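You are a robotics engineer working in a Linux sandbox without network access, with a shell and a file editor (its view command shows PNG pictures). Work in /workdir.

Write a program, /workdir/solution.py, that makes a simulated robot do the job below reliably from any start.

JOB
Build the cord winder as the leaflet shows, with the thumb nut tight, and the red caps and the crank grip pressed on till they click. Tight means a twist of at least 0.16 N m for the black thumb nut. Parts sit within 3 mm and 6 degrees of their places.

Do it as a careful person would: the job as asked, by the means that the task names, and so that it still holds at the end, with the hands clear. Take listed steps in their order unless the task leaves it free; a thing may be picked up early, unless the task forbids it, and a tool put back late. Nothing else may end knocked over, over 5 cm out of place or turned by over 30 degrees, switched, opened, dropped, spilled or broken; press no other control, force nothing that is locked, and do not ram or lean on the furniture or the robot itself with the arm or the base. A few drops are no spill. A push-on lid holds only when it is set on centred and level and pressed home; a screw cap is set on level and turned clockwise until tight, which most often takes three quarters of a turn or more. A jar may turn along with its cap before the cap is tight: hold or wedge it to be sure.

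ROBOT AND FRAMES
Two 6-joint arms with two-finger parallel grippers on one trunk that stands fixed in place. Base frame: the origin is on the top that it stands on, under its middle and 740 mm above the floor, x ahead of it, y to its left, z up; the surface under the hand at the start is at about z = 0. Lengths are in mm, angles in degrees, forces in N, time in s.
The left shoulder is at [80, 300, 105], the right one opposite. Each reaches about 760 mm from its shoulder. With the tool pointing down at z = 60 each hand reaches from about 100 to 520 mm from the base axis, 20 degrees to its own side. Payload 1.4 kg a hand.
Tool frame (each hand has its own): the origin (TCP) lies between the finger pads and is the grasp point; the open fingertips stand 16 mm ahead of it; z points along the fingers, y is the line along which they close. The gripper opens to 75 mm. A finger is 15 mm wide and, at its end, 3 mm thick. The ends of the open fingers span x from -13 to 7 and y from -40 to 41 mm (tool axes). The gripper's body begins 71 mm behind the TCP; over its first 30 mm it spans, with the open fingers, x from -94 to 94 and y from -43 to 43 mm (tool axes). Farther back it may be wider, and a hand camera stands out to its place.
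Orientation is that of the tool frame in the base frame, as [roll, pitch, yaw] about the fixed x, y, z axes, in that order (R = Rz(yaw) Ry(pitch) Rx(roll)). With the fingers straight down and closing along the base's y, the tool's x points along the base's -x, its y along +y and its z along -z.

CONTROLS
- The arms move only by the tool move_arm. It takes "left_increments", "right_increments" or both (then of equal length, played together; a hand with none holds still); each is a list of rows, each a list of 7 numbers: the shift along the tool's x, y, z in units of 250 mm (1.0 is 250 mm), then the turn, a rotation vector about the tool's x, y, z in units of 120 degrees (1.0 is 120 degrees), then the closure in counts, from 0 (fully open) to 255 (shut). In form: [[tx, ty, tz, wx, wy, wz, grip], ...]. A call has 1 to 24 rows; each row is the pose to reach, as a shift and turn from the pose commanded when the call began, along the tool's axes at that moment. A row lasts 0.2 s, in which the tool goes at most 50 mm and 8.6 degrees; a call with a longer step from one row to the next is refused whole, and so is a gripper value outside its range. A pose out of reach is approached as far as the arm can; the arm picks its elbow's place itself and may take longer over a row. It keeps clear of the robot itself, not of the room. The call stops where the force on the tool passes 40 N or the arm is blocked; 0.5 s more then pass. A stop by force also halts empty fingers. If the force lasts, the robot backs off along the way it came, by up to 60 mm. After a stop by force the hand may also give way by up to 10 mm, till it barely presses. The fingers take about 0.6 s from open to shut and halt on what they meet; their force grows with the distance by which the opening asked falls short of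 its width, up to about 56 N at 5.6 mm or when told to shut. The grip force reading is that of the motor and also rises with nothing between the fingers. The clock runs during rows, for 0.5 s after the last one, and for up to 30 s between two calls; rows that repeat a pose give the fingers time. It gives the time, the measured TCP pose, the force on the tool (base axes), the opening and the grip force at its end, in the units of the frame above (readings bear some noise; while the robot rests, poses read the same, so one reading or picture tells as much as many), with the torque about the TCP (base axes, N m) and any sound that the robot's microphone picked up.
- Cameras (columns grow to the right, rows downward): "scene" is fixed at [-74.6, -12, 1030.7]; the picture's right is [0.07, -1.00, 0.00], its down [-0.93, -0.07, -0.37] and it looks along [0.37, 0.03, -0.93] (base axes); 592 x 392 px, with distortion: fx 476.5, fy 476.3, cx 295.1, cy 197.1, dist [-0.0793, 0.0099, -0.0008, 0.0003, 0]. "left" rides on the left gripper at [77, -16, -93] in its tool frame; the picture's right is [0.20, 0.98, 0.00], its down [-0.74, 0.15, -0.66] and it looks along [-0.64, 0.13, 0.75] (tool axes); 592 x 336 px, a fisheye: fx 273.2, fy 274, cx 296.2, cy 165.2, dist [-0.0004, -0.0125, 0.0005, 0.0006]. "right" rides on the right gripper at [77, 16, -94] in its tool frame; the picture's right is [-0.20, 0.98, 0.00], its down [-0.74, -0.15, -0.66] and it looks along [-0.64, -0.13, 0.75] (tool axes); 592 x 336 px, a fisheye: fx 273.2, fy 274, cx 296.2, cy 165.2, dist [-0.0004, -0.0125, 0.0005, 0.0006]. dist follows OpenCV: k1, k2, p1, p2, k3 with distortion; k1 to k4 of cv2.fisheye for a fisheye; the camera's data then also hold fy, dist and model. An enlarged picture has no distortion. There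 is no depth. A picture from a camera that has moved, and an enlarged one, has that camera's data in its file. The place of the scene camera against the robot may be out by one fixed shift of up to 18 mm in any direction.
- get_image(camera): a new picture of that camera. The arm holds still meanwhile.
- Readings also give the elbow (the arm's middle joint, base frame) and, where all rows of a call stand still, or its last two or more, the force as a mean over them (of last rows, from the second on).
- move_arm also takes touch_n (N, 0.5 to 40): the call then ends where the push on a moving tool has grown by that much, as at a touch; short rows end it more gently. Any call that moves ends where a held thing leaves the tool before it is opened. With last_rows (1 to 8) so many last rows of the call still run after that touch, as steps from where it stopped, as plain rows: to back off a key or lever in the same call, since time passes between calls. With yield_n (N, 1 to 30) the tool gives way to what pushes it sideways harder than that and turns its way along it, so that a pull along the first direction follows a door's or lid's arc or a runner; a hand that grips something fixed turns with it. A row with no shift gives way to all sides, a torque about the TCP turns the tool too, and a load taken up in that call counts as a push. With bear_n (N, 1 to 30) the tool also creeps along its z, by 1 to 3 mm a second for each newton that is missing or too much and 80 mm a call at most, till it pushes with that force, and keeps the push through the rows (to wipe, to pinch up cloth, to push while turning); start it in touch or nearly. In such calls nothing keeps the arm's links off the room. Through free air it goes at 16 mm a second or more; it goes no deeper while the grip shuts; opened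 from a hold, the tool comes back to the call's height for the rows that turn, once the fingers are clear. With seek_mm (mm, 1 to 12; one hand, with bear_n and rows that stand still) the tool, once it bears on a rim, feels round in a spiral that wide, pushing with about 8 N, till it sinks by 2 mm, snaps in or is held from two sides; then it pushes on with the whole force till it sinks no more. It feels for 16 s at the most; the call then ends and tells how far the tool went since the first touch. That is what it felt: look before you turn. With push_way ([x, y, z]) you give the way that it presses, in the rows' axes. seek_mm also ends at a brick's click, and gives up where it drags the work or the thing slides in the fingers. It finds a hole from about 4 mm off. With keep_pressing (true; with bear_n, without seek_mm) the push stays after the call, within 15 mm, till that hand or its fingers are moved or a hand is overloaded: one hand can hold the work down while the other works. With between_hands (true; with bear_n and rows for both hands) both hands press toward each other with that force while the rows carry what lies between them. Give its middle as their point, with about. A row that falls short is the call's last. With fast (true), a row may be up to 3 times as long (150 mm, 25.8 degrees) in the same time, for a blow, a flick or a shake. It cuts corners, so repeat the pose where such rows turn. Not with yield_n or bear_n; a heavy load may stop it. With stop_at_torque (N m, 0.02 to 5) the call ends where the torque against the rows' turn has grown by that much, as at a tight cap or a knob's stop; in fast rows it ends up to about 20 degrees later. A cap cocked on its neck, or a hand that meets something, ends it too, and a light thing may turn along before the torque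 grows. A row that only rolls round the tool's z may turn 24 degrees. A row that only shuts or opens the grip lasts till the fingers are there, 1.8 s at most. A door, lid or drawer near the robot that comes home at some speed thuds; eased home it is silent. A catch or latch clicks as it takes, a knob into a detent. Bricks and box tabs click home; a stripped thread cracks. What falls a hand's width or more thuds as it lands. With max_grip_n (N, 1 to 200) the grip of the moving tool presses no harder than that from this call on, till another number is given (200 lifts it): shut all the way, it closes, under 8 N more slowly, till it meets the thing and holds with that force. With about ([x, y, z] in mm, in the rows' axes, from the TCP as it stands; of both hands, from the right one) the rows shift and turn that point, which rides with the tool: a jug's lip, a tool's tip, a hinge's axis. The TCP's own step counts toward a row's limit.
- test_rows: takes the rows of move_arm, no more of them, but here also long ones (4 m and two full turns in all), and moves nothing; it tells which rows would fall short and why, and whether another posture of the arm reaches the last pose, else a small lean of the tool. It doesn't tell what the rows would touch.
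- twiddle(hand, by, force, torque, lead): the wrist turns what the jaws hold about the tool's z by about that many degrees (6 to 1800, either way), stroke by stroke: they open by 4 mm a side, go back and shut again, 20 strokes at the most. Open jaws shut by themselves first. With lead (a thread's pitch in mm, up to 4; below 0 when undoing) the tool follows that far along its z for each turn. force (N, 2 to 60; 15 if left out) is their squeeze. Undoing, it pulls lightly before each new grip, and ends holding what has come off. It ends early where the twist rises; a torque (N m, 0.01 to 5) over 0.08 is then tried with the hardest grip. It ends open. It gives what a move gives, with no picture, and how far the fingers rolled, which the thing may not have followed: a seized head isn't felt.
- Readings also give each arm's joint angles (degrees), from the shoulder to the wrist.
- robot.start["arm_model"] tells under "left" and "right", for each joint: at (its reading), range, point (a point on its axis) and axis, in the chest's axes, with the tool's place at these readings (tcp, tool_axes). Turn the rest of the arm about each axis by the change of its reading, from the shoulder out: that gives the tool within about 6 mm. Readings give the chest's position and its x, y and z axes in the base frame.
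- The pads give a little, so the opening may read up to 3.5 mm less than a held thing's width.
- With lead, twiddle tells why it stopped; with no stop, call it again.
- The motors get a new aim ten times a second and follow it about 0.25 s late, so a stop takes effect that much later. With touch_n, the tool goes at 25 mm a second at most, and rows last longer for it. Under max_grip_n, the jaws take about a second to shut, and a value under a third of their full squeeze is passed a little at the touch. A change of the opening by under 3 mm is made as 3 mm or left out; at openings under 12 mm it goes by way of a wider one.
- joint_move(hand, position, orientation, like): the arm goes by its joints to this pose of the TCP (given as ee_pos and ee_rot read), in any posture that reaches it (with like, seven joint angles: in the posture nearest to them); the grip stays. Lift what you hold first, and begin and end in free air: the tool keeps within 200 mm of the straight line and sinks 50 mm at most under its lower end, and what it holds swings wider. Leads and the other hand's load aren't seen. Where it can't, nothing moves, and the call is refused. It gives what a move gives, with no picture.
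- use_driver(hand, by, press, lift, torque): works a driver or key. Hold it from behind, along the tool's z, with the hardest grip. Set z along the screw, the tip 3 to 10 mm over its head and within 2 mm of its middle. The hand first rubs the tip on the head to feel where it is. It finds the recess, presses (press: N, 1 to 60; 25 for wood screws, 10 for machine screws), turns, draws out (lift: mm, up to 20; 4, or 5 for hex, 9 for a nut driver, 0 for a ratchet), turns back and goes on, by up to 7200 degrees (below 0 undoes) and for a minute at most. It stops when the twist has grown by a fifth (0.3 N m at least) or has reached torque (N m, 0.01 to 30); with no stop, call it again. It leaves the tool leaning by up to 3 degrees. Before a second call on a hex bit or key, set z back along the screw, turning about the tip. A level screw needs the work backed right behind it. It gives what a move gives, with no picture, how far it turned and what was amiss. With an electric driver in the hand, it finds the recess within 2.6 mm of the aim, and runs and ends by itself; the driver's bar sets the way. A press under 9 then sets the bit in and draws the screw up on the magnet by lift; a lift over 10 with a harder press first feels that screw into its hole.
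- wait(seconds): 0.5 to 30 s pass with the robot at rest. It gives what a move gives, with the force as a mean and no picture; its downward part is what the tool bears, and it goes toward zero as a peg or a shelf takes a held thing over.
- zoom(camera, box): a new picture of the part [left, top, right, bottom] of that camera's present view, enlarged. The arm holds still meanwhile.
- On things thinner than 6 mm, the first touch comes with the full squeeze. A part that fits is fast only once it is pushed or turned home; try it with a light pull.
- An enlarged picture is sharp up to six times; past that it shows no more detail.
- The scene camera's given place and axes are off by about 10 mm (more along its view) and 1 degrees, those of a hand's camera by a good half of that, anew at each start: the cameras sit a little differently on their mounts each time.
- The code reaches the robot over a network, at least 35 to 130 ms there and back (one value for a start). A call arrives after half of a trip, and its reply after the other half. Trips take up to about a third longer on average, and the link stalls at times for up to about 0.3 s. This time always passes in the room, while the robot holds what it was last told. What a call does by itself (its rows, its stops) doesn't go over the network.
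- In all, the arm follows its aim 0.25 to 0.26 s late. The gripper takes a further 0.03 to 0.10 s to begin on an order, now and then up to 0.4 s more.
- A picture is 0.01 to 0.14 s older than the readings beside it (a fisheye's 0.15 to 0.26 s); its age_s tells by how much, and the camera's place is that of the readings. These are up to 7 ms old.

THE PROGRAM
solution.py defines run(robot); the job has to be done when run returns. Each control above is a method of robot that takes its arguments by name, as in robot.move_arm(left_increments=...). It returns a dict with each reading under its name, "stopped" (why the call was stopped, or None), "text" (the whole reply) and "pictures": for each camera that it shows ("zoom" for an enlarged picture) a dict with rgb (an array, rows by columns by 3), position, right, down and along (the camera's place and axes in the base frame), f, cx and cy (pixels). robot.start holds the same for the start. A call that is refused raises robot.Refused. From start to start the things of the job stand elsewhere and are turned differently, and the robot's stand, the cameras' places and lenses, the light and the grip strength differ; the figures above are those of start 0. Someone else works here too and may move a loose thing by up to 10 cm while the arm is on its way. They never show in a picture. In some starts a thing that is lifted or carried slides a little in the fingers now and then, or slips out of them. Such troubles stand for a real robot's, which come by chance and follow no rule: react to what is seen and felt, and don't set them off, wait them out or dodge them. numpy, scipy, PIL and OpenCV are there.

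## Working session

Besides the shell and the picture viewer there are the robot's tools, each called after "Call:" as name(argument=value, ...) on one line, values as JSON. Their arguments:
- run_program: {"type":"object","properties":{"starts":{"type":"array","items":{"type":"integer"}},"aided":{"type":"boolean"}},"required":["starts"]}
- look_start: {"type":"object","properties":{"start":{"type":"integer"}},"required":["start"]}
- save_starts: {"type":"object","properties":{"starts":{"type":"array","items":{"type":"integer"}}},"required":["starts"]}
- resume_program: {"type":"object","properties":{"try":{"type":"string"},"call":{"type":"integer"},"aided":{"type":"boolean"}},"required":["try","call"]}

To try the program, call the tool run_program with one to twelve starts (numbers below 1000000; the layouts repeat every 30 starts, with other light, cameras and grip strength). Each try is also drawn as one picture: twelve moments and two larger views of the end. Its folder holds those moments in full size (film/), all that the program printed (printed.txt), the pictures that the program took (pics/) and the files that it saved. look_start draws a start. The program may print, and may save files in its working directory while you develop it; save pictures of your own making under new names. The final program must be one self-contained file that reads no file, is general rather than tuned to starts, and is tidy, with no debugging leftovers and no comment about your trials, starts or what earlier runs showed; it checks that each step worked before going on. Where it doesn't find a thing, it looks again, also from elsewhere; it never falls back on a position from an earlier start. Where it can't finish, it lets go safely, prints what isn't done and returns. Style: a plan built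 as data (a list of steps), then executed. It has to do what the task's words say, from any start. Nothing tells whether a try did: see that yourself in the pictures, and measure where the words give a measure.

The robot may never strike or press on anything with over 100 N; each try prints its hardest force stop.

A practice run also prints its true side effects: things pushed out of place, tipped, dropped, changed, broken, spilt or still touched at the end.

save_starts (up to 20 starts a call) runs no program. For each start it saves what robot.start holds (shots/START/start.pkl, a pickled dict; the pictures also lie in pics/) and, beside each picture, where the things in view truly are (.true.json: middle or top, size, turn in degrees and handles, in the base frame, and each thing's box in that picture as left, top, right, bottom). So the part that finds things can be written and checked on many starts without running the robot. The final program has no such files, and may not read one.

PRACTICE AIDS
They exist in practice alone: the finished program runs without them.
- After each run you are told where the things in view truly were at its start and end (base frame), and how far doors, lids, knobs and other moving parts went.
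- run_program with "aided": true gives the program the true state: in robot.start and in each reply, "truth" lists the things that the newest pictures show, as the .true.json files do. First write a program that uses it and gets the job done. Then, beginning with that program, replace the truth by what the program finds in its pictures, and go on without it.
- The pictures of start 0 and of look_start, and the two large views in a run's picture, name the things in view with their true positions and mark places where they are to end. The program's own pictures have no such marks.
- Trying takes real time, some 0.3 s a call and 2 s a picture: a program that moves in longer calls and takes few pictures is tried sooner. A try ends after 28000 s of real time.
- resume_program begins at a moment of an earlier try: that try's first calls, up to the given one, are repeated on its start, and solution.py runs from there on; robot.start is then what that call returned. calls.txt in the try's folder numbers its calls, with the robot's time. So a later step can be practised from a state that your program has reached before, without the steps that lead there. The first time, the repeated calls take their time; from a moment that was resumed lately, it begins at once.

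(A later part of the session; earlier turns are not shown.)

Call:
run_program(starts=[20,21,22,23,24,25,26,27,28,29])

```text
start 20: the program ran to its end; ended at 487 s after 362 calls; force stops 0; side effects: none; picture: runs/041_start20/film.png
truly, at the start (base frame, mm): orange disc middle [254.0, 189.0, 16.0], turned -111.0 degrees; yellow disc middle [228.0, -338.0, 14.0], turned -65.0 degrees; white ring middle [540.0, -10.0, 5.0], turned -98.0 degrees; white ring middle [447.0, 22.0, 5.0], turned -85.0 degrees; blue peg middle [404.0, 295.0, 31.0], turned -83.0 degrees; blue peg middle [387.0, 193.0, 31.0], turned -93.0 degrees; blue peg middle [435.0, 125.0, 31.0], turned -91.0 degrees; blue peg middle [461.0, 191.0, 31.0], turned -124.0 degrees; blue peg middle [546.0, 94.0, 31.0], turned -88.0 degrees; blue peg middle [502.0, 148.0, 31.0], turned -115.0 degrees; grey roller middle [538.0, -195.0, 15.0], turned -72.0 degrees; grey roller middle [458.0, -274.0, 15.0], turned -59.0 degrees; black thumb nut middle [451.0, -85.0, 9.0], turned -68.0 degrees; green crank grip middle [507.0, -91.0, 20.0], turned -114.0 degrees; red cap middle [508.0, -134.0, 8.0], turned -114.0 degrees; red cap middle [401.0, -400.0, 8.0], turned -110.0 degrees
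truly, at the end (base frame, mm): orange disc middle [333.0, -5.0, 46.0], turned -153.0 degrees; yellow disc middle [228.0, -338.0, 14.0], turned -65.0 degrees; white ring middle [540.0, -10.0, 5.0], turned -98.0 degrees; white ring middle [333.0, -5.0, 25.0], turned -106.0 degrees; blue peg middle [376.0, -34.0, 69.0], turned -94.0 degrees; blue peg middle [338.0, -48.0, 78.0], turned -132.0 degrees; blue peg middle [379.0, 18.0, 69.0], turned -135.0 degrees; blue peg middle [299.0, 7.0, 48.0], turned 154.0 degrees; blue peg middle [546.0, 94.0, 31.0], turned -88.0 degrees; blue peg middle [336.0, 47.0, 69.0], turned -119.0 degrees; grey roller middle [312.0, -145.0, 61.0], turned -72.0 degrees; grey roller middle [354.0, -145.0, 61.0], turned -35.0 degrees; black thumb nut middle [451.0, -85.0, 9.0], turned -68.0 degrees; green crank grip middle [507.0, -91.0, 20.0], turned -114.0 degrees; red cap middle [312.0, -145.0, 85.0], turned -155.0 degrees; red cap middle [354.0, -145.0, 85.0], turned -68.0 degrees
blue peg 5: the blue peg has come 9 mm off its seat
blue peg 2: the blue peg isn't where it was
blue peg 2: the blue peg isn't where it was
blue peg 2: no hand can take the blue peg
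blue peg 2: no hand can take the blue peg
blue peg 2: no hand can take the blue peg
blue peg 2: no hand can take the blue peg
blue peg 2: no hand can take the blue peg
blue peg 2: no hand can take the blue peg
blue peg 2: no hand can take the blue peg
blue peg 2: no hand can take the blue peg
Not done: blue peg 2, blue peg 6, yellow disc, upper white ring, thumb nut on the shaft, thumb nut tight, green crank grip, crank to the front

start 21: the program ran to its end; ended at 507 s after 362 calls; force stops 0; side effects: none; picture: runs/041_start21/film.png
truly, at the start (base frame, mm): orange disc middle [314.0, 194.0, 16.0], turned -117.0 degrees; yellow disc middle [315.0, -316.0, 14.0], turned -79.0 degrees; white ring middle [445.0, 32.0, 5.0], turned -112.0 degrees; white ring middle [503.0, -81.0, 5.0], turned -84.0 degrees; blue peg middle [321.0, 323.0, 31.0], turned -89.0 degrees; blue peg middle [463.0, 208.0, 31.0], turned -89.0 degrees; blue peg middle [450.0, 165.0, 31.0], turned -78.0 degrees; blue peg middle [488.0, 278.0, 31.0], turned -97.0 degrees; blue peg middle [452.0, 121.0, 31.0], turned -57.0 degrees; blue peg middle [504.0, 64.0, 31.0], turned -79.0 degrees; grey roller middle [444.0, -240.0, 15.0], turned -106.0 degrees; grey roller middle [462.0, -334.0, 15.0], turned -116.0 degrees; black thumb nut middle [443.0, -74.0, 9.0], turned -121.0 degrees; green crank grip middle [466.0, -143.0, 20.0], turned -99.0 degrees; red cap middle [502.0, -253.0, 8.0], turned -97.0 degrees; red cap middle [514.0, -311.0, 8.0], turned -80.0 degrees
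truly, at the end (base frame, mm): orange disc middle [333.0, -5.0, 46.0], turned -148.0 degrees; yellow disc middle [334.0, -391.0, 14.0], turned -78.0 degrees; white ring middle [333.0, -5.0, 25.0], turned -120.0 degrees; white ring middle [503.0, -81.0, 5.0], turned -84.0 degrees; blue peg middle [379.0, -29.0, 69.0], turned -77.0 degrees; blue peg middle [370.0, 24.0, 78.0], turned -153.0 degrees; blue peg middle [335.0, -57.0, 69.0], turned -119.0 degrees; blue peg middle [289.0, -33.0, 69.0], turned -144.0 degrees; blue peg middle [321.0, 46.0, 78.0], turned -50.0 degrees; blue peg middle [287.0, 20.0, 69.0], turned -142.0 degrees; grey roller middle [354.0, -145.0, 61.0], turned -87.0 degrees; grey roller middle [312.0, -145.0, 61.0], turned -100.0 degrees; black thumb nut middle [443.0, -74.0, 9.0], turned -121.0 degrees; green crank grip middle [466.0, -143.0, 20.0], turned -99.0 degrees; red cap middle [354.0, -145.0, 85.0], turned -76.0 degrees; red cap middle [312.0, -145.0, 85.0], turned -46.0 degrees
blue peg 6: the blue peg isn't on its post
blue peg 5: no hand can take the blue peg
blue peg 5: no hand can take the blue peg
blue peg 5: no hand can take the blue peg
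blue peg 5: no hand can take the blue peg
blue peg 5: no hand can take the blue peg
blue peg 5: no hand can take the blue peg
blue peg 5: no hand can take the blue peg
blue peg 5: no hand can take the blue peg
blue peg 5: no hand can take the blue peg
blue peg 5: no hand can take the blue peg
Not done: blue peg 5, yellow disc, upper white ring, thumb nut on the shaft, thumb nut tight, green crank grip, crank to the front

start 22: the program ran to its end; ended at 946 s after 587 calls; force stops 0; side effects: none; picture: runs/041_start22/film.png
truly, at the start (base frame, mm): orange disc middle [305.0, 242.0, 16.0], turned -125.0 degrees; yellow disc middle [275.0, -341.0, 14.0], turned -79.0 degrees; white ring middle [439.0, 55.0, 5.0], turned -99.0 degrees; white ring middle [446.0, -34.0, 5.0], turned -121.0 degrees; blue peg middle [564.0, 183.0, 31.0], turned -104.0 degrees; blue peg middle [468.0, 224.0, 31.0], turned -83.0 degrees; blue peg middle [401.0, 111.0, 31.0], turned -99.0 degrees; blue peg middle [589.0, 234.0, 31.0], turned -68.0 degrees; blue peg middle [445.0, 132.0, 31.0], turned -101.0 degrees; blue peg middle [501.0, 187.0, 31.0], turned -94.0 degrees; grey roller middle [421.0, -227.0, 15.0], turned -69.0 degrees; grey roller middle [405.0, -286.0, 15.0], turned -80.0 degrees; black thumb nut middle [452.0, -106.0, 9.0], turned -114.0 degrees; green crank grip middle [506.0, -131.0, 20.0], turned -74.0 degrees; red cap middle [472.0, -316.0, 8.0], turned -116.0 degrees; red cap middle [530.0, -338.0, 8.0], turned -61.0 degrees
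truly, at the end (base frame, mm): orange disc middle [332.0, -5.0, 46.0], turned 152.0 degrees; yellow disc middle [333.0, -5.0, 102.0], turned -90.0 degrees; white ring middle [333.0, -5.0, 25.0], turned -116.0 degrees; white ring middle [333.0, -5.0, 121.0], turned -169.0 degrees; blue peg middle [377.0, 22.0, 69.0], turned -172.0 degrees; blue peg middle [288.0, -32.0, 69.0], turned -121.0 degrees; blue peg middle [334.0, -57.0, 69.0], turned -132.0 degrees; blue peg middle [331.0, 47.0, 69.0], turned -147.0 degrees; blue peg middle [378.0, -30.0, 69.0], turned 155.0 degrees; blue peg middle [287.0, 20.0, 69.0], turned 169.0 degrees; grey roller middle [312.0, -145.0, 61.0], turned -67.0 degrees; grey roller middle [354.0, -145.0, 61.0], turned -52.0 degrees; black thumb nut middle [333.0, -5.0, 136.0], turned -67.0 degrees; green crank grip middle [273.0, -5.0, 116.0], turned -117.0 degrees; red cap middle [354.0, -145.0, 85.0], turned -84.0 degrees; red cap middle [312.0, -145.0, 85.0], turned -22.0 degrees
The cord winder is built.

start 23: the program ran to its end; ended at 928 s after 610 calls; force stops 0; side effects: none; picture: runs/041_start23/film.png
truly, at the start (base frame, mm): orange disc middle [248.0, 216.0, 16.0], turned -80.0 degrees; yellow disc middle [259.0, -281.0, 14.0], turned -112.0 degrees; white ring middle [497.0, 60.0, 5.0], turned -70.0 degrees; white ring middle [448.0, -16.0, 5.0], turned -70.0 degrees; blue peg middle [398.0, 214.0, 31.0], turned -127.0 degrees; blue peg middle [369.0, 111.0, 31.0], turned -70.0 degrees; blue peg middle [419.0, 157.0, 31.0], turned -80.0 degrees; blue peg middle [495.0, 295.0, 31.0], turned -109.0 degrees; blue peg middle [452.0, 258.0, 31.0], turned -100.0 degrees; blue peg middle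 [497.0, 194.0, 31.0], turned -126.0 degrees; grey roller middle [428.0, -234.0, 15.0], turned -71.0 degrees; grey roller middle [429.0, -362.0, 15.0], turned -86.0 degrees; black thumb nut middle [442.0, -112.0, 9.0], turned -65.0 degrees; green crank grip middle [446.0, -167.0, 20.0], turned -97.0 degrees; red cap middle [496.0, -274.0, 8.0], turned -111.0 degrees; red cap middle [413.0, -315.0, 8.0], turned -105.0 degrees
truly, at the end (base frame, mm): orange disc middle [333.0, -5.0, 46.0], turned -90.0 degrees; yellow disc middle [333.0, -5.0, 102.0], turned -91.0 degrees; white ring middle [333.0, -5.0, 121.0], turned -93.0 degrees; white ring middle [333.0, -5.0, 25.0], turned -80.0 degrees; blue peg middle [334.0, -57.0, 69.0], turned -177.0 degrees; blue peg middle [379.0, -31.0, 69.0], turned -45.0 degrees; blue peg middle [379.0, 21.0, 69.0], turned -122.0 degrees; blue peg middle [334.0, 46.0, 69.0], turned -126.0 degrees; blue peg middle [289.0, -32.0, 69.0], turned -143.0 degrees; blue peg middle [289.0, 20.0, 69.0], turned 153.0 degrees; grey roller middle [312.0, -145.0, 61.0], turned -79.0 degrees; grey roller middle [354.0, -145.0, 61.0], turned -49.0 degrees; black thumb nut middle [333.0, -5.0, 136.0], turned -74.0 degrees; green crank grip middle [273.0, -5.0, 116.0], turned -65.0 degrees; red cap middle [312.0, -145.0, 85.0], turned -83.0 degrees; red cap middle [354.0, -145.0, 85.0], turned -75.0 degrees
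grey roller 2: the grey roller isn't where it was
The cord winder is built.

start 24: the program ran to its end; ended at 964 s after 621 calls; force stops 0; side effects: none; picture: runs/041_start24/film.png
truly, at the start (base frame, mm): orange disc middle [288.0, 180.0, 16.0], turned -79.0 degrees; yellow disc middle [235.0, -304.0, 14.0], turned -92.0 degrees; white ring middle [460.0, 66.0, 5.0], turned -96.0 degrees; white ring middle [444.0, -15.0, 5.0], turned -59.0 degrees; blue peg middle [389.0, 299.0, 31.0], turned -58.0 degrees; blue peg middle [437.0, 166.0, 31.0], turned -75.0 degrees; blue peg middle [509.0, 58.0, 31.0], turned -71.0 degrees; blue peg middle [457.0, 237.0, 31.0], turned -86.0 degrees; blue peg middle [405.0, 243.0, 31.0], turned -102.0 degrees; blue peg middle [502.0, 117.0, 31.0], turned -99.0 degrees; grey roller middle [371.0, -289.0, 15.0], turned -83.0 degrees; grey roller middle [374.0, -372.0, 15.0], turned -120.0 degrees; black thumb nut middle [447.0, -90.0, 9.0], turned -81.0 degrees; green crank grip middle [364.0, -240.0, 20.0], turned -109.0 degrees; red cap middle [516.0, -166.0, 8.0], turned -105.0 degrees; red cap middle [521.0, -237.0, 8.0], turned -102.0 degrees
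truly, at the end (base frame, mm): orange disc middle [333.0, -5.0, 46.0], turned -149.0 degrees; yellow disc middle [333.0, -5.0, 102.0], turned -91.0 degrees; white ring middle [333.0, -5.0, 121.0], turned -165.0 degrees; white ring middle [333.0, -5.0, 25.0], turned -4.0 degrees; blue peg middle [333.0, -57.0, 69.0], turned -129.0 degrees; blue peg middle [378.0, -30.0, 69.0], turned 172.0 degrees; blue peg middle [332.0, 47.0, 69.0], turned 166.0 degrees; blue peg middle [288.0, 21.0, 69.0], turned 177.0 degrees; blue peg middle [288.0, -31.0, 69.0], turned 145.0 degrees; blue peg middle [378.0, 22.0, 69.0], turned -151.0 degrees; grey roller middle [354.0, -145.0, 61.0], turned -57.0 degrees; grey roller middle [312.0, -145.0, 61.0], turned -97.0 degrees; black thumb nut middle [333.0, -5.0, 136.0], turned -100.0 degrees; green crank grip middle [273.0, -4.0, 116.0], turned -137.0 degrees; red cap middle [312.0, -145.0, 85.0], turned -90.0 degrees; red cap middle [354.0, -145.0, 85.0], turned -82.0 degrees
orange disc: the left arm was stopped: stopped in row 5 (left hand): the held thing left the tool; the commanded pose is now the measured one
The cord winder is built.

start 25: the program ran to its end; ended at 986 s after 618 calls; force stops 0; side effects: none; picture: runs/041_start25/film.png
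truly, at the start (base frame, mm): orange disc middle [257.0, 206.0, 16.0], turned -104.0 degrees; yellow disc middle [276.0, -279.0, 14.0], turned -103.0 degrees; white ring middle [449.0, 32.0, 5.0], turned -106.0 degrees; white ring middle [453.0, -32.0, 5.0], turned -114.0 degrees; blue peg middle [397.0, 285.0, 31.0], turned -80.0 degrees; blue peg middle [449.0, 191.0, 31.0], turned -103.0 degrees; blue peg middle [445.0, 140.0, 31.0], turned -115.0 degrees; blue peg middle [453.0, 237.0, 31.0], turned -114.0 degrees; blue peg middle [456.0, 100.0, 31.0], turned -79.0 degrees; blue peg middle [403.0, 128.0, 31.0], turned -67.0 degrees; grey roller middle [405.0, -242.0, 15.0], turned -95.0 degrees; grey roller middle [419.0, -352.0, 15.0], turned -108.0 degrees; black thumb nut middle [469.0, -104.0, 9.0], turned -56.0 degrees; green crank grip middle [465.0, -222.0, 20.0], turned -84.0 degrees; red cap middle [524.0, -257.0, 8.0], turned -126.0 degrees; red cap middle [435.0, -297.0, 8.0], turned -99.0 degrees
truly, at the end (base frame, mm): orange disc middle [333.0, -5.0, 46.0], turned -149.0 degrees; yellow disc middle [333.0, -5.0, 102.0], turned -91.0 degrees; white ring middle [333.0, -5.0, 25.0], turned -131.0 degrees; white ring middle [333.0, -5.0, 121.0], turned -105.0 degrees; blue peg middle [379.0, -31.0, 69.0], turned -77.0 degrees; blue peg middle [289.0, -31.0, 69.0], turned -135.0 degrees; blue peg middle [333.0, 47.0, 69.0], turned -91.0 degrees; blue peg middle [379.0, 21.0, 69.0], turned -172.0 degrees; blue peg middle [288.0, 21.0, 69.0], turned -79.0 degrees; blue peg middle [334.0, -57.0, 69.0], turned -116.0 degrees; grey roller middle [354.0, -145.0, 61.0], turned -76.0 degrees; grey roller middle [312.0, -145.0, 61.0], turned -86.0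 degrees; black thumb nut middle [333.0, -5.0, 136.0], turned -70.0 degrees; green crank grip middle [273.0, -4.0, 116.0], turned -47.0 degrees; red cap middle [312.0, -145.0, 85.0], turned -99.0 degrees; red cap middle [354.0, -145.0, 85.0], turned -71.0 degrees
The cord winder is built.

start 26: the program ran to its end; ended at 1018 s after 637 calls; force stops 0; side effects: none; picture: runs/041_start26/film.png
truly, at the start (base frame, mm): orange disc middle [312.0, 231.0, 16.0], turned -58.0 degrees; yellow disc middle [275.0, -316.0, 14.0], turned -64.0 degrees; white ring middle [433.0, 47.0, 5.0], turned -85.0 degrees; white ring middle [450.0, -26.0, 5.0], turned -98.0 degrees; blue peg middle [467.0, 255.0, 31.0], turned -105.0 degrees; blue peg middle [457.0, 172.0, 31.0], turned -79.0 degrees; blue peg middle [504.0, 39.0, 31.0], turned -88.0 degrees; blue peg middle [445.0, 324.0, 31.0], turned -94.0 degrees; blue peg middle [467.0, 92.0, 31.0], turned -111.0 degrees; blue peg middle [505.0, 145.0, 31.0], turned -90.0 degrees; grey roller middle [442.0, -219.0, 15.0], turned -128.0 degrees; grey roller middle [446.0, -284.0, 15.0], turned -74.0 degrees; black thumb nut middle [446.0, -116.0, 9.0], turned -90.0 degrees; green crank grip middle [498.0, -102.0, 20.0], turned -110.0 degrees; red cap middle [508.0, -219.0, 8.0], turned -56.0 degrees; red cap middle [470.0, -361.0, 8.0], turned -104.0 degrees
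truly, at the end (base frame, mm): orange disc middle [333.0, -5.0, 46.0], turned -149.0 degrees; yellow disc middle [332.0, -5.0, 102.0], turned -90.0 degrees; white ring middle [333.0, -5.0, 25.0], turned -100.0 degrees; white ring middle [333.0, -5.0, 121.0], turned -147.0 degrees; blue peg middle [288.0, -31.0, 69.0], turned 131.0 degrees; blue peg middle [378.0, -31.0, 69.0], turned 169.0 degrees; blue peg middle [332.0, 47.0, 69.0], turned -142.0 degrees; blue peg middle [333.0, -57.0, 69.0], turned -162.0 degrees; blue peg middle [288.0, 20.0, 69.0], turned 164.0 degrees; blue peg middle [378.0, 21.0, 69.0], turned -152.0 degrees; grey roller middle [312.0, -145.0, 61.0], turned -129.0 degrees; grey roller middle [354.0, -145.0, 61.0], turned -49.0 degrees; black thumb nut middle [333.0, -5.0, 136.0], turned -85.0 degrees; green crank grip middle [273.0, -5.0, 116.0], turned -170.0 degrees; red cap middle [312.0, -145.0, 85.0], turned -36.0 degrees; red cap middle [354.0, -145.0, 85.0], turned -69.0 degrees
The cord winder is built.

start 27: the program ran to its end; ended at 918 s after 581 calls; force stops 0; side effects: none; picture: runs/041_start27/film.png
truly, at the start (base frame, mm): orange disc middle [186.0, 183.0, 16.0], turned -85.0 degrees; yellow disc middle [282.0, -325.0, 14.0], turned -58.0 degrees; white ring middle [503.0, 5.0, 5.0], turned -90.0 degrees; white ring middle [437.0, 4.0, 5.0], turned -68.0 degrees; blue peg middle [398.0, 197.0, 31.0], turned -87.0 degrees; blue peg middle [328.0, 250.0, 31.0], turned -75.0 degrees; blue peg middle [417.0, 101.0, 31.0], turned -67.0 degrees; blue peg middle [487.0, 295.0, 31.0], turned -95.0 degrees; blue peg middle [480.0, 256.0, 31.0], turned -78.0 degrees; blue peg middle [500.0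, 170.0, 31.0], turned -111.0 degrees; grey roller middle [444.0, -211.0, 15.0], turned -92.0 degrees; grey roller middle [426.0, -294.0, 15.0], turned -89.0 degrees; black thumb nut middle [488.0, -85.0, 9.0], turned -95.0 degrees; green crank grip middle [437.0, -91.0, 20.0], turned -127.0 degrees; red cap middle [488.0, -220.0, 8.0], turned -92.0 degrees; red cap middle [415.0, -416.0, 8.0], turned -93.0 degrees
truly, at the end (base frame, mm): orange disc middle [333.0, -5.0, 46.0], turned -149.0 degrees; yellow disc middle [333.0, -5.0, 102.0], turned -90.0 degrees; white ring middle [333.0, -5.0, 121.0], turned -151.0 degrees; white ring middle [333.0, -5.0, 25.0], turned -78.0 degrees; blue peg middle [288.0, -31.0, 69.0], turned 166.0 degrees; blue peg middle [333.0, -57.0, 69.0], turned -133.0 degrees; blue peg middle [378.0, -30.0, 69.0], turned -163.0 degrees; blue peg middle [378.0, 22.0, 69.0], turned -172.0 degrees; blue peg middle [288.0, 21.0, 69.0], turned -120.0 degrees; blue peg middle [332.0, 47.0, 69.0], turned 110.0 degrees; grey roller middle [312.0, -145.0, 61.0], turned -93.0 degrees; grey roller middle [354.0, -145.0, 61.0], turned -63.0 degrees; black thumb nut middle [333.0, -5.0, 136.0], turned -138.0 degrees; green crank grip middle [273.0, -4.0, 116.0], turned 150.0 degrees; red cap middle [312.0, -145.0, 85.0], turned -70.0 degrees; red cap middle [354.0, -145.0, 85.0], turned -47.0 degrees
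The cord winder is built.

start 28: the program ran to its end; ended at 876 s after 589 calls; force stops 0; side effects: none; picture: runs/041_start28/film.png
truly, at the start (base frame, mm): orange disc middle [226.0, 197.0, 16.0], turned -58.0 degrees; yellow disc middle [214.0, -306.0, 14.0], turned -85.0 degrees; white ring middle [526.0, 29.0, 5.0], turned -100.0 degrees; white ring middle [436.0, 3.0, 5.0], turned -102.0 degrees; blue peg middle [368.0, 175.0, 31.0], turned -72.0 degrees; blue peg middle [365.0, 117.0, 31.0], turned -104.0 degrees; blue peg middle [518.0, 85.0, 31.0], turned -54.0 degrees; blue peg middle [424.0, 203.0, 31.0], turned -52.0 degrees; blue peg middle [421.0, 155.0, 31.0], turned -103.0 degrees; blue peg middle [467.0, 175.0, 31.0], turned -112.0 degrees; grey roller middle [426.0, -237.0, 15.0], turned -99.0 degrees; grey roller middle [406.0, -357.0, 15.0], turned -111.0 degrees; black thumb nut middle [508.0, -32.0, 9.0], turned -91.0 degrees; green crank grip middle [469.0, -181.0, 20.0], turned -89.0 degrees; red cap middle [440.0, -143.0, 8.0], turned -68.0 degrees; red cap middle [375.0, -291.0, 8.0], turned -123.0 degrees
truly, at the end (base frame, mm): orange disc middle [332.0, -5.0, 46.0], turned -150.0 degrees; yellow disc middle [333.0, -5.0, 102.0], turned -91.0 degrees; white ring middle [333.0, -5.0, 121.0], turned -180.0 degrees; white ring middle [333.0, -5.0, 25.0], turned -129.0 degrees; blue peg middle [332.0, -57.0, 69.0], turned -118.0 degrees; blue peg middle [288.0, -31.0, 69.0], turned 163.0 degrees; blue peg middle [333.0, 47.0, 69.0], turned 179.0 degrees; blue peg middle [377.0, -31.0, 69.0], turned -161.0 degrees; blue peg middle [287.0, 21.0, 69.0], turned 172.0 degrees; blue peg middle [378.0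, 21.0, 69.0], turned -170.0 degrees; grey roller middle [312.0, -145.0, 61.0], turned -95.0 degrees; grey roller middle [354.0, -145.0, 61.0], turned -66.0 degrees; black thumb nut middle [333.0, -5.0, 136.0], turned -74.0 degrees; green crank grip middle [273.0, -4.0, 116.0], turned -119.0 degrees; red cap middle [312.0, -145.0, 85.0], turned -68.0 degrees; red cap middle [354.0, -145.0, 85.0], turned -95.0 degrees
grey roller 1: the grey roller isn't where it was
The cord winder is built.

start 29: the program ran to its end; ended at 899 s after 590 calls; force stops 0; side effects: none; picture: runs/041_start29/film.png
truly, at the start (base frame, mm): orange disc middle [287.0, 206.0, 16.0], turned -73.0 degrees; yellow disc middle [264.0, -348.0, 14.0], turned -121.0 degrees; white ring middle [455.0, 75.0, 5.0], turned -73.0 degrees; white ring middle [448.0, 17.0, 5.0], turned -64.0 degrees; blue peg middle [457.0, 240.0, 31.0], turned -108.0 degrees; blue peg middle [457.0, 186.0, 31.0], turned -94.0 degrees; blue peg middle [448.0, 124.0, 31.0], turned -59.0 degrees; blue peg middle [519.0, 237.0, 31.0], turned -105.0 degrees; blue peg middle [575.0, 191.0, 31.0], turned -71.0 degrees; blue peg middle [506.0, 42.0, 31.0], turned -100.0 degrees; grey roller middle [504.0, -190.0, 15.0], turned -86.0 degrees; grey roller middle [424.0, -330.0, 15.0], turned -127.0 degrees; black thumb nut middle [480.0, -111.0, 9.0], turned -84.0 degrees; green crank grip middle [430.0, -213.0, 20.0], turned -68.0 degrees; red cap middle [497.0, -259.0, 8.0], turned -122.0 degrees; red cap middle [432.0, -275.0, 8.0], turned -114.0 degrees
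truly, at the end (base frame, mm): orange disc middle [333.0, -5.0, 46.0], turned -90.0 degrees; yellow disc middle [333.0, -5.0, 102.0], turned -90.0 degrees; white ring middle [333.0, -5.0, 121.0], turned -92.0 degrees; white ring middle [333.0, -5.0, 25.0], turned -84.0 degrees; blue peg middle [378.0, -31.0, 69.0], turned -107.0 degrees; blue peg middle [333.0, -57.0, 69.0], turned -142.0 degrees; blue peg middle [378.0, 21.0, 69.0], turned -106.0 degrees; blue peg middle [288.0, -31.0, 69.0], turned -144.0 degrees; blue peg middle [288.0, 21.0, 69.0], turned -161.0 degrees; blue peg middle [333.0, 47.0, 69.0], turned -94.0 degrees; grey roller middle [312.0, -145.0, 61.0], turned -88.0 degrees; grey roller middle [354.0, -145.0, 61.0], turned -94.0 degrees; black thumb nut middle [333.0, -5.0, 136.0], turned -81.0 degrees; green crank grip middle [273.0, -5.0, 116.0], turned -27.0 degrees; red cap middle [312.0, -145.0, 85.0], turned -95.0 degrees; red cap middle [354.0, -145.0, 85.0], turned -89.0 degrees
The cord winder is built.
```

```bash
cd /workdir && ls runs/041_start20 && ls runs/041_start20/pics | wc -l && ls runs/041_start20/pics | tail -40 | tr '\n' ' ' && sed -n 300,365p runs/041_start20/calls.txt | cut -c1-200
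```

```text
calls.txt
film
film.png
pics
printed.txt
solution.py
260
349_zoom.json 349_zoom.png 352_zoom.json 352_zoom.png 355_zoom.json 355_zoom.png 357_zoom.json 357_zoom.png 361_zoom.json 361_zoom.png 363_zoom.json 363_zoom.png 365_zoom.json 365_zoom.png 367_zoom.json 367_zoom.png 370_zoom.json 370_zoom.png 372_zoom.json 372_zoom.png 378_zoom.json 378_zoom.png 380_zoom.json 380_zoom.png 381_zoom.json 381_zoom.png 383_zoom.json 383_zoom.png 385_zoom.json 385_zoom.png 390_zoom.json 390_zoom.png 393_zoom.json 393_zoom.png 397_zoom.json 397_zoom.png 399_zoom.json 399_zoom.png 402_zoom.json 402_zoom.png 300 395.5 s move_arm
301 395.6 s zoom
302 398.0 s move_arm
303 398.1 s zoom
304 400.4 s move_arm
305 400.5 s zoom
306 403.2 s move_arm
307 404.2 s move_arm
308 405.2 s move_arm
309 406.5 s move_arm
310 408.3 s move_arm
311 408.4 s zoom
312 410.8 s move_arm
313 410.9 s zoom
314 414.4 s move_arm
315 416.4 s move_arm
316 416.5 s zoom
317 418.2 s move_arm
318 418.3 s zoom
319 419.6 s move_arm
320 420.9 s move_arm
321 422.5 s move_arm
322 422.6 s zoom
323 426.7 s move_arm
324 426.9 s zoom
325 428.9 s move_arm
326 429.0 s zoom
327 431.1 s move_arm
328 431.1 s zoom
329 433.2 s move_arm
330 433.3 s zoom
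331 435.3 s move_arm
332 435.4 s zoom
333 437.8 s move_arm
334 438.9 s move_arm
335 439.9 s move_arm
336 440.9 s move_arm
337 442.7 s move_arm
338 442.8 s zoom
339 445.0 s move_arm
340 445.1 s zoom
341 446.0 s zoom
342 448.2 s move_arm
343 448.3 s zoom
344 451.4 s move_arm
345 451.5 s zoom
346 455.8 s move_arm
347 459.1 s move_arm
348 460.4 s move_arm
349 460.5 s zoom
350 462.8 s move_arm
351 464.0 s move_arm
352 464.1 s zoom
353 467.1 s test_rows
354 469.4 s move_arm
355 470.6 s move_arm
356 470.7 s zoom
357 473.5 s move_arm
358 473.6 s zoom
359 476.7 s move_arm
360 477.9 s move_arm
361 478.1 s zoom
362 486.6 s move_arm
```

```bash
cd /workdir && sed -n 320,365p runs/041_start21/calls.txt | cut -c1-160; ls x*.py; cat x6.py | head -60
```

```text
320 412.7 s zoom
321 414.9 s move_arm
322 415.0 s zoom
323 418.4 s move_arm
324 420.4 s move_arm
325 420.5 s zoom
326 422.1 s move_arm
327 422.2 s zoom
328 423.5 s move_arm
329 424.7 s move_arm
330 426.1 s move_arm
331 426.1 s zoom
332 432.6 s move_arm
333 433.6 s move_arm
334 433.7 s zoom
335 436.1 s move_arm
336 436.1 s zoom
337 438.3 s move_arm
338 438.4 s zoom
339 440.5 s move_arm
340 440.6 s zoom
341 442.8 s move_arm
342 442.9 s zoom
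343 445.5 s move_arm
344 446.7 s move_arm
345 447.7 s move_arm
346 448.9 s move_arm
347 450.7 s move_arm
348 450.8 s zoom
349 453.4 s move_arm
350 453.4 s zoom
351 454.4 s zoom
352 456.7 s move_arm
353 456.8 s zoom
354 459.7 s move_arm
355 459.8 s zoom
356 462.0 s move_arm
357 463.2 s move_arm
358 463.2 s zoom
359 472.8 s move_arm
360 473.8 s move_arm
361 473.8 s zoom
362 507.0 s move_arm
x1.py
x2.py
x3.py
x4.py
x5.py
x6.py
x7.py
def experiment(arms, table):
    step = undone(table)[0]
    f = Fitting(arms, table, step, 0); arm = f.arm
    for gate, within in step.gates: f.pass_gate(gate, within)
    rng = np.random.default_rng(1)
    def show(tag):
        T = arm.robot.get_image(camera=arm.name)['truth']; T = T['things'] if isinstance(T, dict) else T
        dbg('SHOW', tag, '%.1f' % f.height, sorted((t['centre'], t['tilt'], t['yaw']) for t in T if 'peg' in t['name'] and t['centre'][0] < 390))
    for mode, low in (('hover', 4), ('press', -1.5)):
        for k in range(300):
            arm.line(shift(*rng.normal(0, 0.4, 2)) @ f.tool_for(step.seat + low + 3), pace=4, free=False)
            arm.line(shift(*rng.normal(0, 0.4, 2)) @ f.tool_for(step.seat + low), pace=4, free=False)
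            arm.relax()
            if k % 25 == 24: show((mode, k))
```

```bash
cd /workdir && ls && ls runs | tail -15 && wc -l src/* && cat x6.py
```

```text
__pycache__
ba.py
bench.py
bench2.py
build.sh
chk.py
dev.py
dims.py
exp_run.py
explib.py
final.sh
fing1.py
fingdef.py
harness.py
jl.py
kin.py
lg.sh
lint.py
mont.py
ms.py
old
pics
plot.py
runs
shots
show.py
solution.py
src
start0
t1.py
t10.py
t11.py
t12.py
t13.py
t14.py
t15.py
t16.py
t17.py
t18.py
t19.py
t2.py
t20.py
t21.py
t22.py
t23.py
t24.py
t25.py
t26.py
t27.py
t28.py
t29.py
t3.py
t4.py
t5.py
t6.py
t7.py
t8.py
t9.py
tmp
vis0.py
x1.py
x2.py
x3.py
x4.py
x5.py
x6.py
x7.py
039_start125
039_start126
039_start127
039_start128
040_start127
041_start20
041_start21
041_start22
041_start23
041_start24
041_start25
041_start26
041_start27
041_start28
041_start29
   233 src/a_geom.py
   103 src/b_shapes.py
   299 src/c_vision.py
   233 src/d_arm.py
   284 src/e_table.py
   200 src/f_survey.py
   130 src/g_grasp.py
   740 src/h_work.py
  2222 total
def experiment(arms, table):
    step = undone(table)[0]
    f = Fitting(arms, table, step, 0); arm = f.arm
    for gate, within in step.gates: f.pass_gate(gate, within)
    rng = np.random.default_rng(1)
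    def show(tag):
        T = arm.robot.get_image(camera=arm.name)['truth']; T = T['things'] if isinstance(T, dict) else T
        dbg('SHOW', tag, '%.1f' % f.height, sorted((t['centre'], t['tilt'], t['yaw']) for t in T if 'peg' in t['name'] and t['centre'][0] < 390))
    for mode, low in (('hover', 4), ('press', -1.5)):
        for k in range(300):
            arm.line(shift(*rng.normal(0, 0.4, 2)) @ f.tool_for(step.seat + low + 3), pace=4, free=False)
            arm.line(shift(*rng.normal(0, 0.4, 2)) @ f.tool_for(step.seat + low), pace=4, free=False)
            arm.relax()
            if k % 25 == 24: show((mode, k))
```

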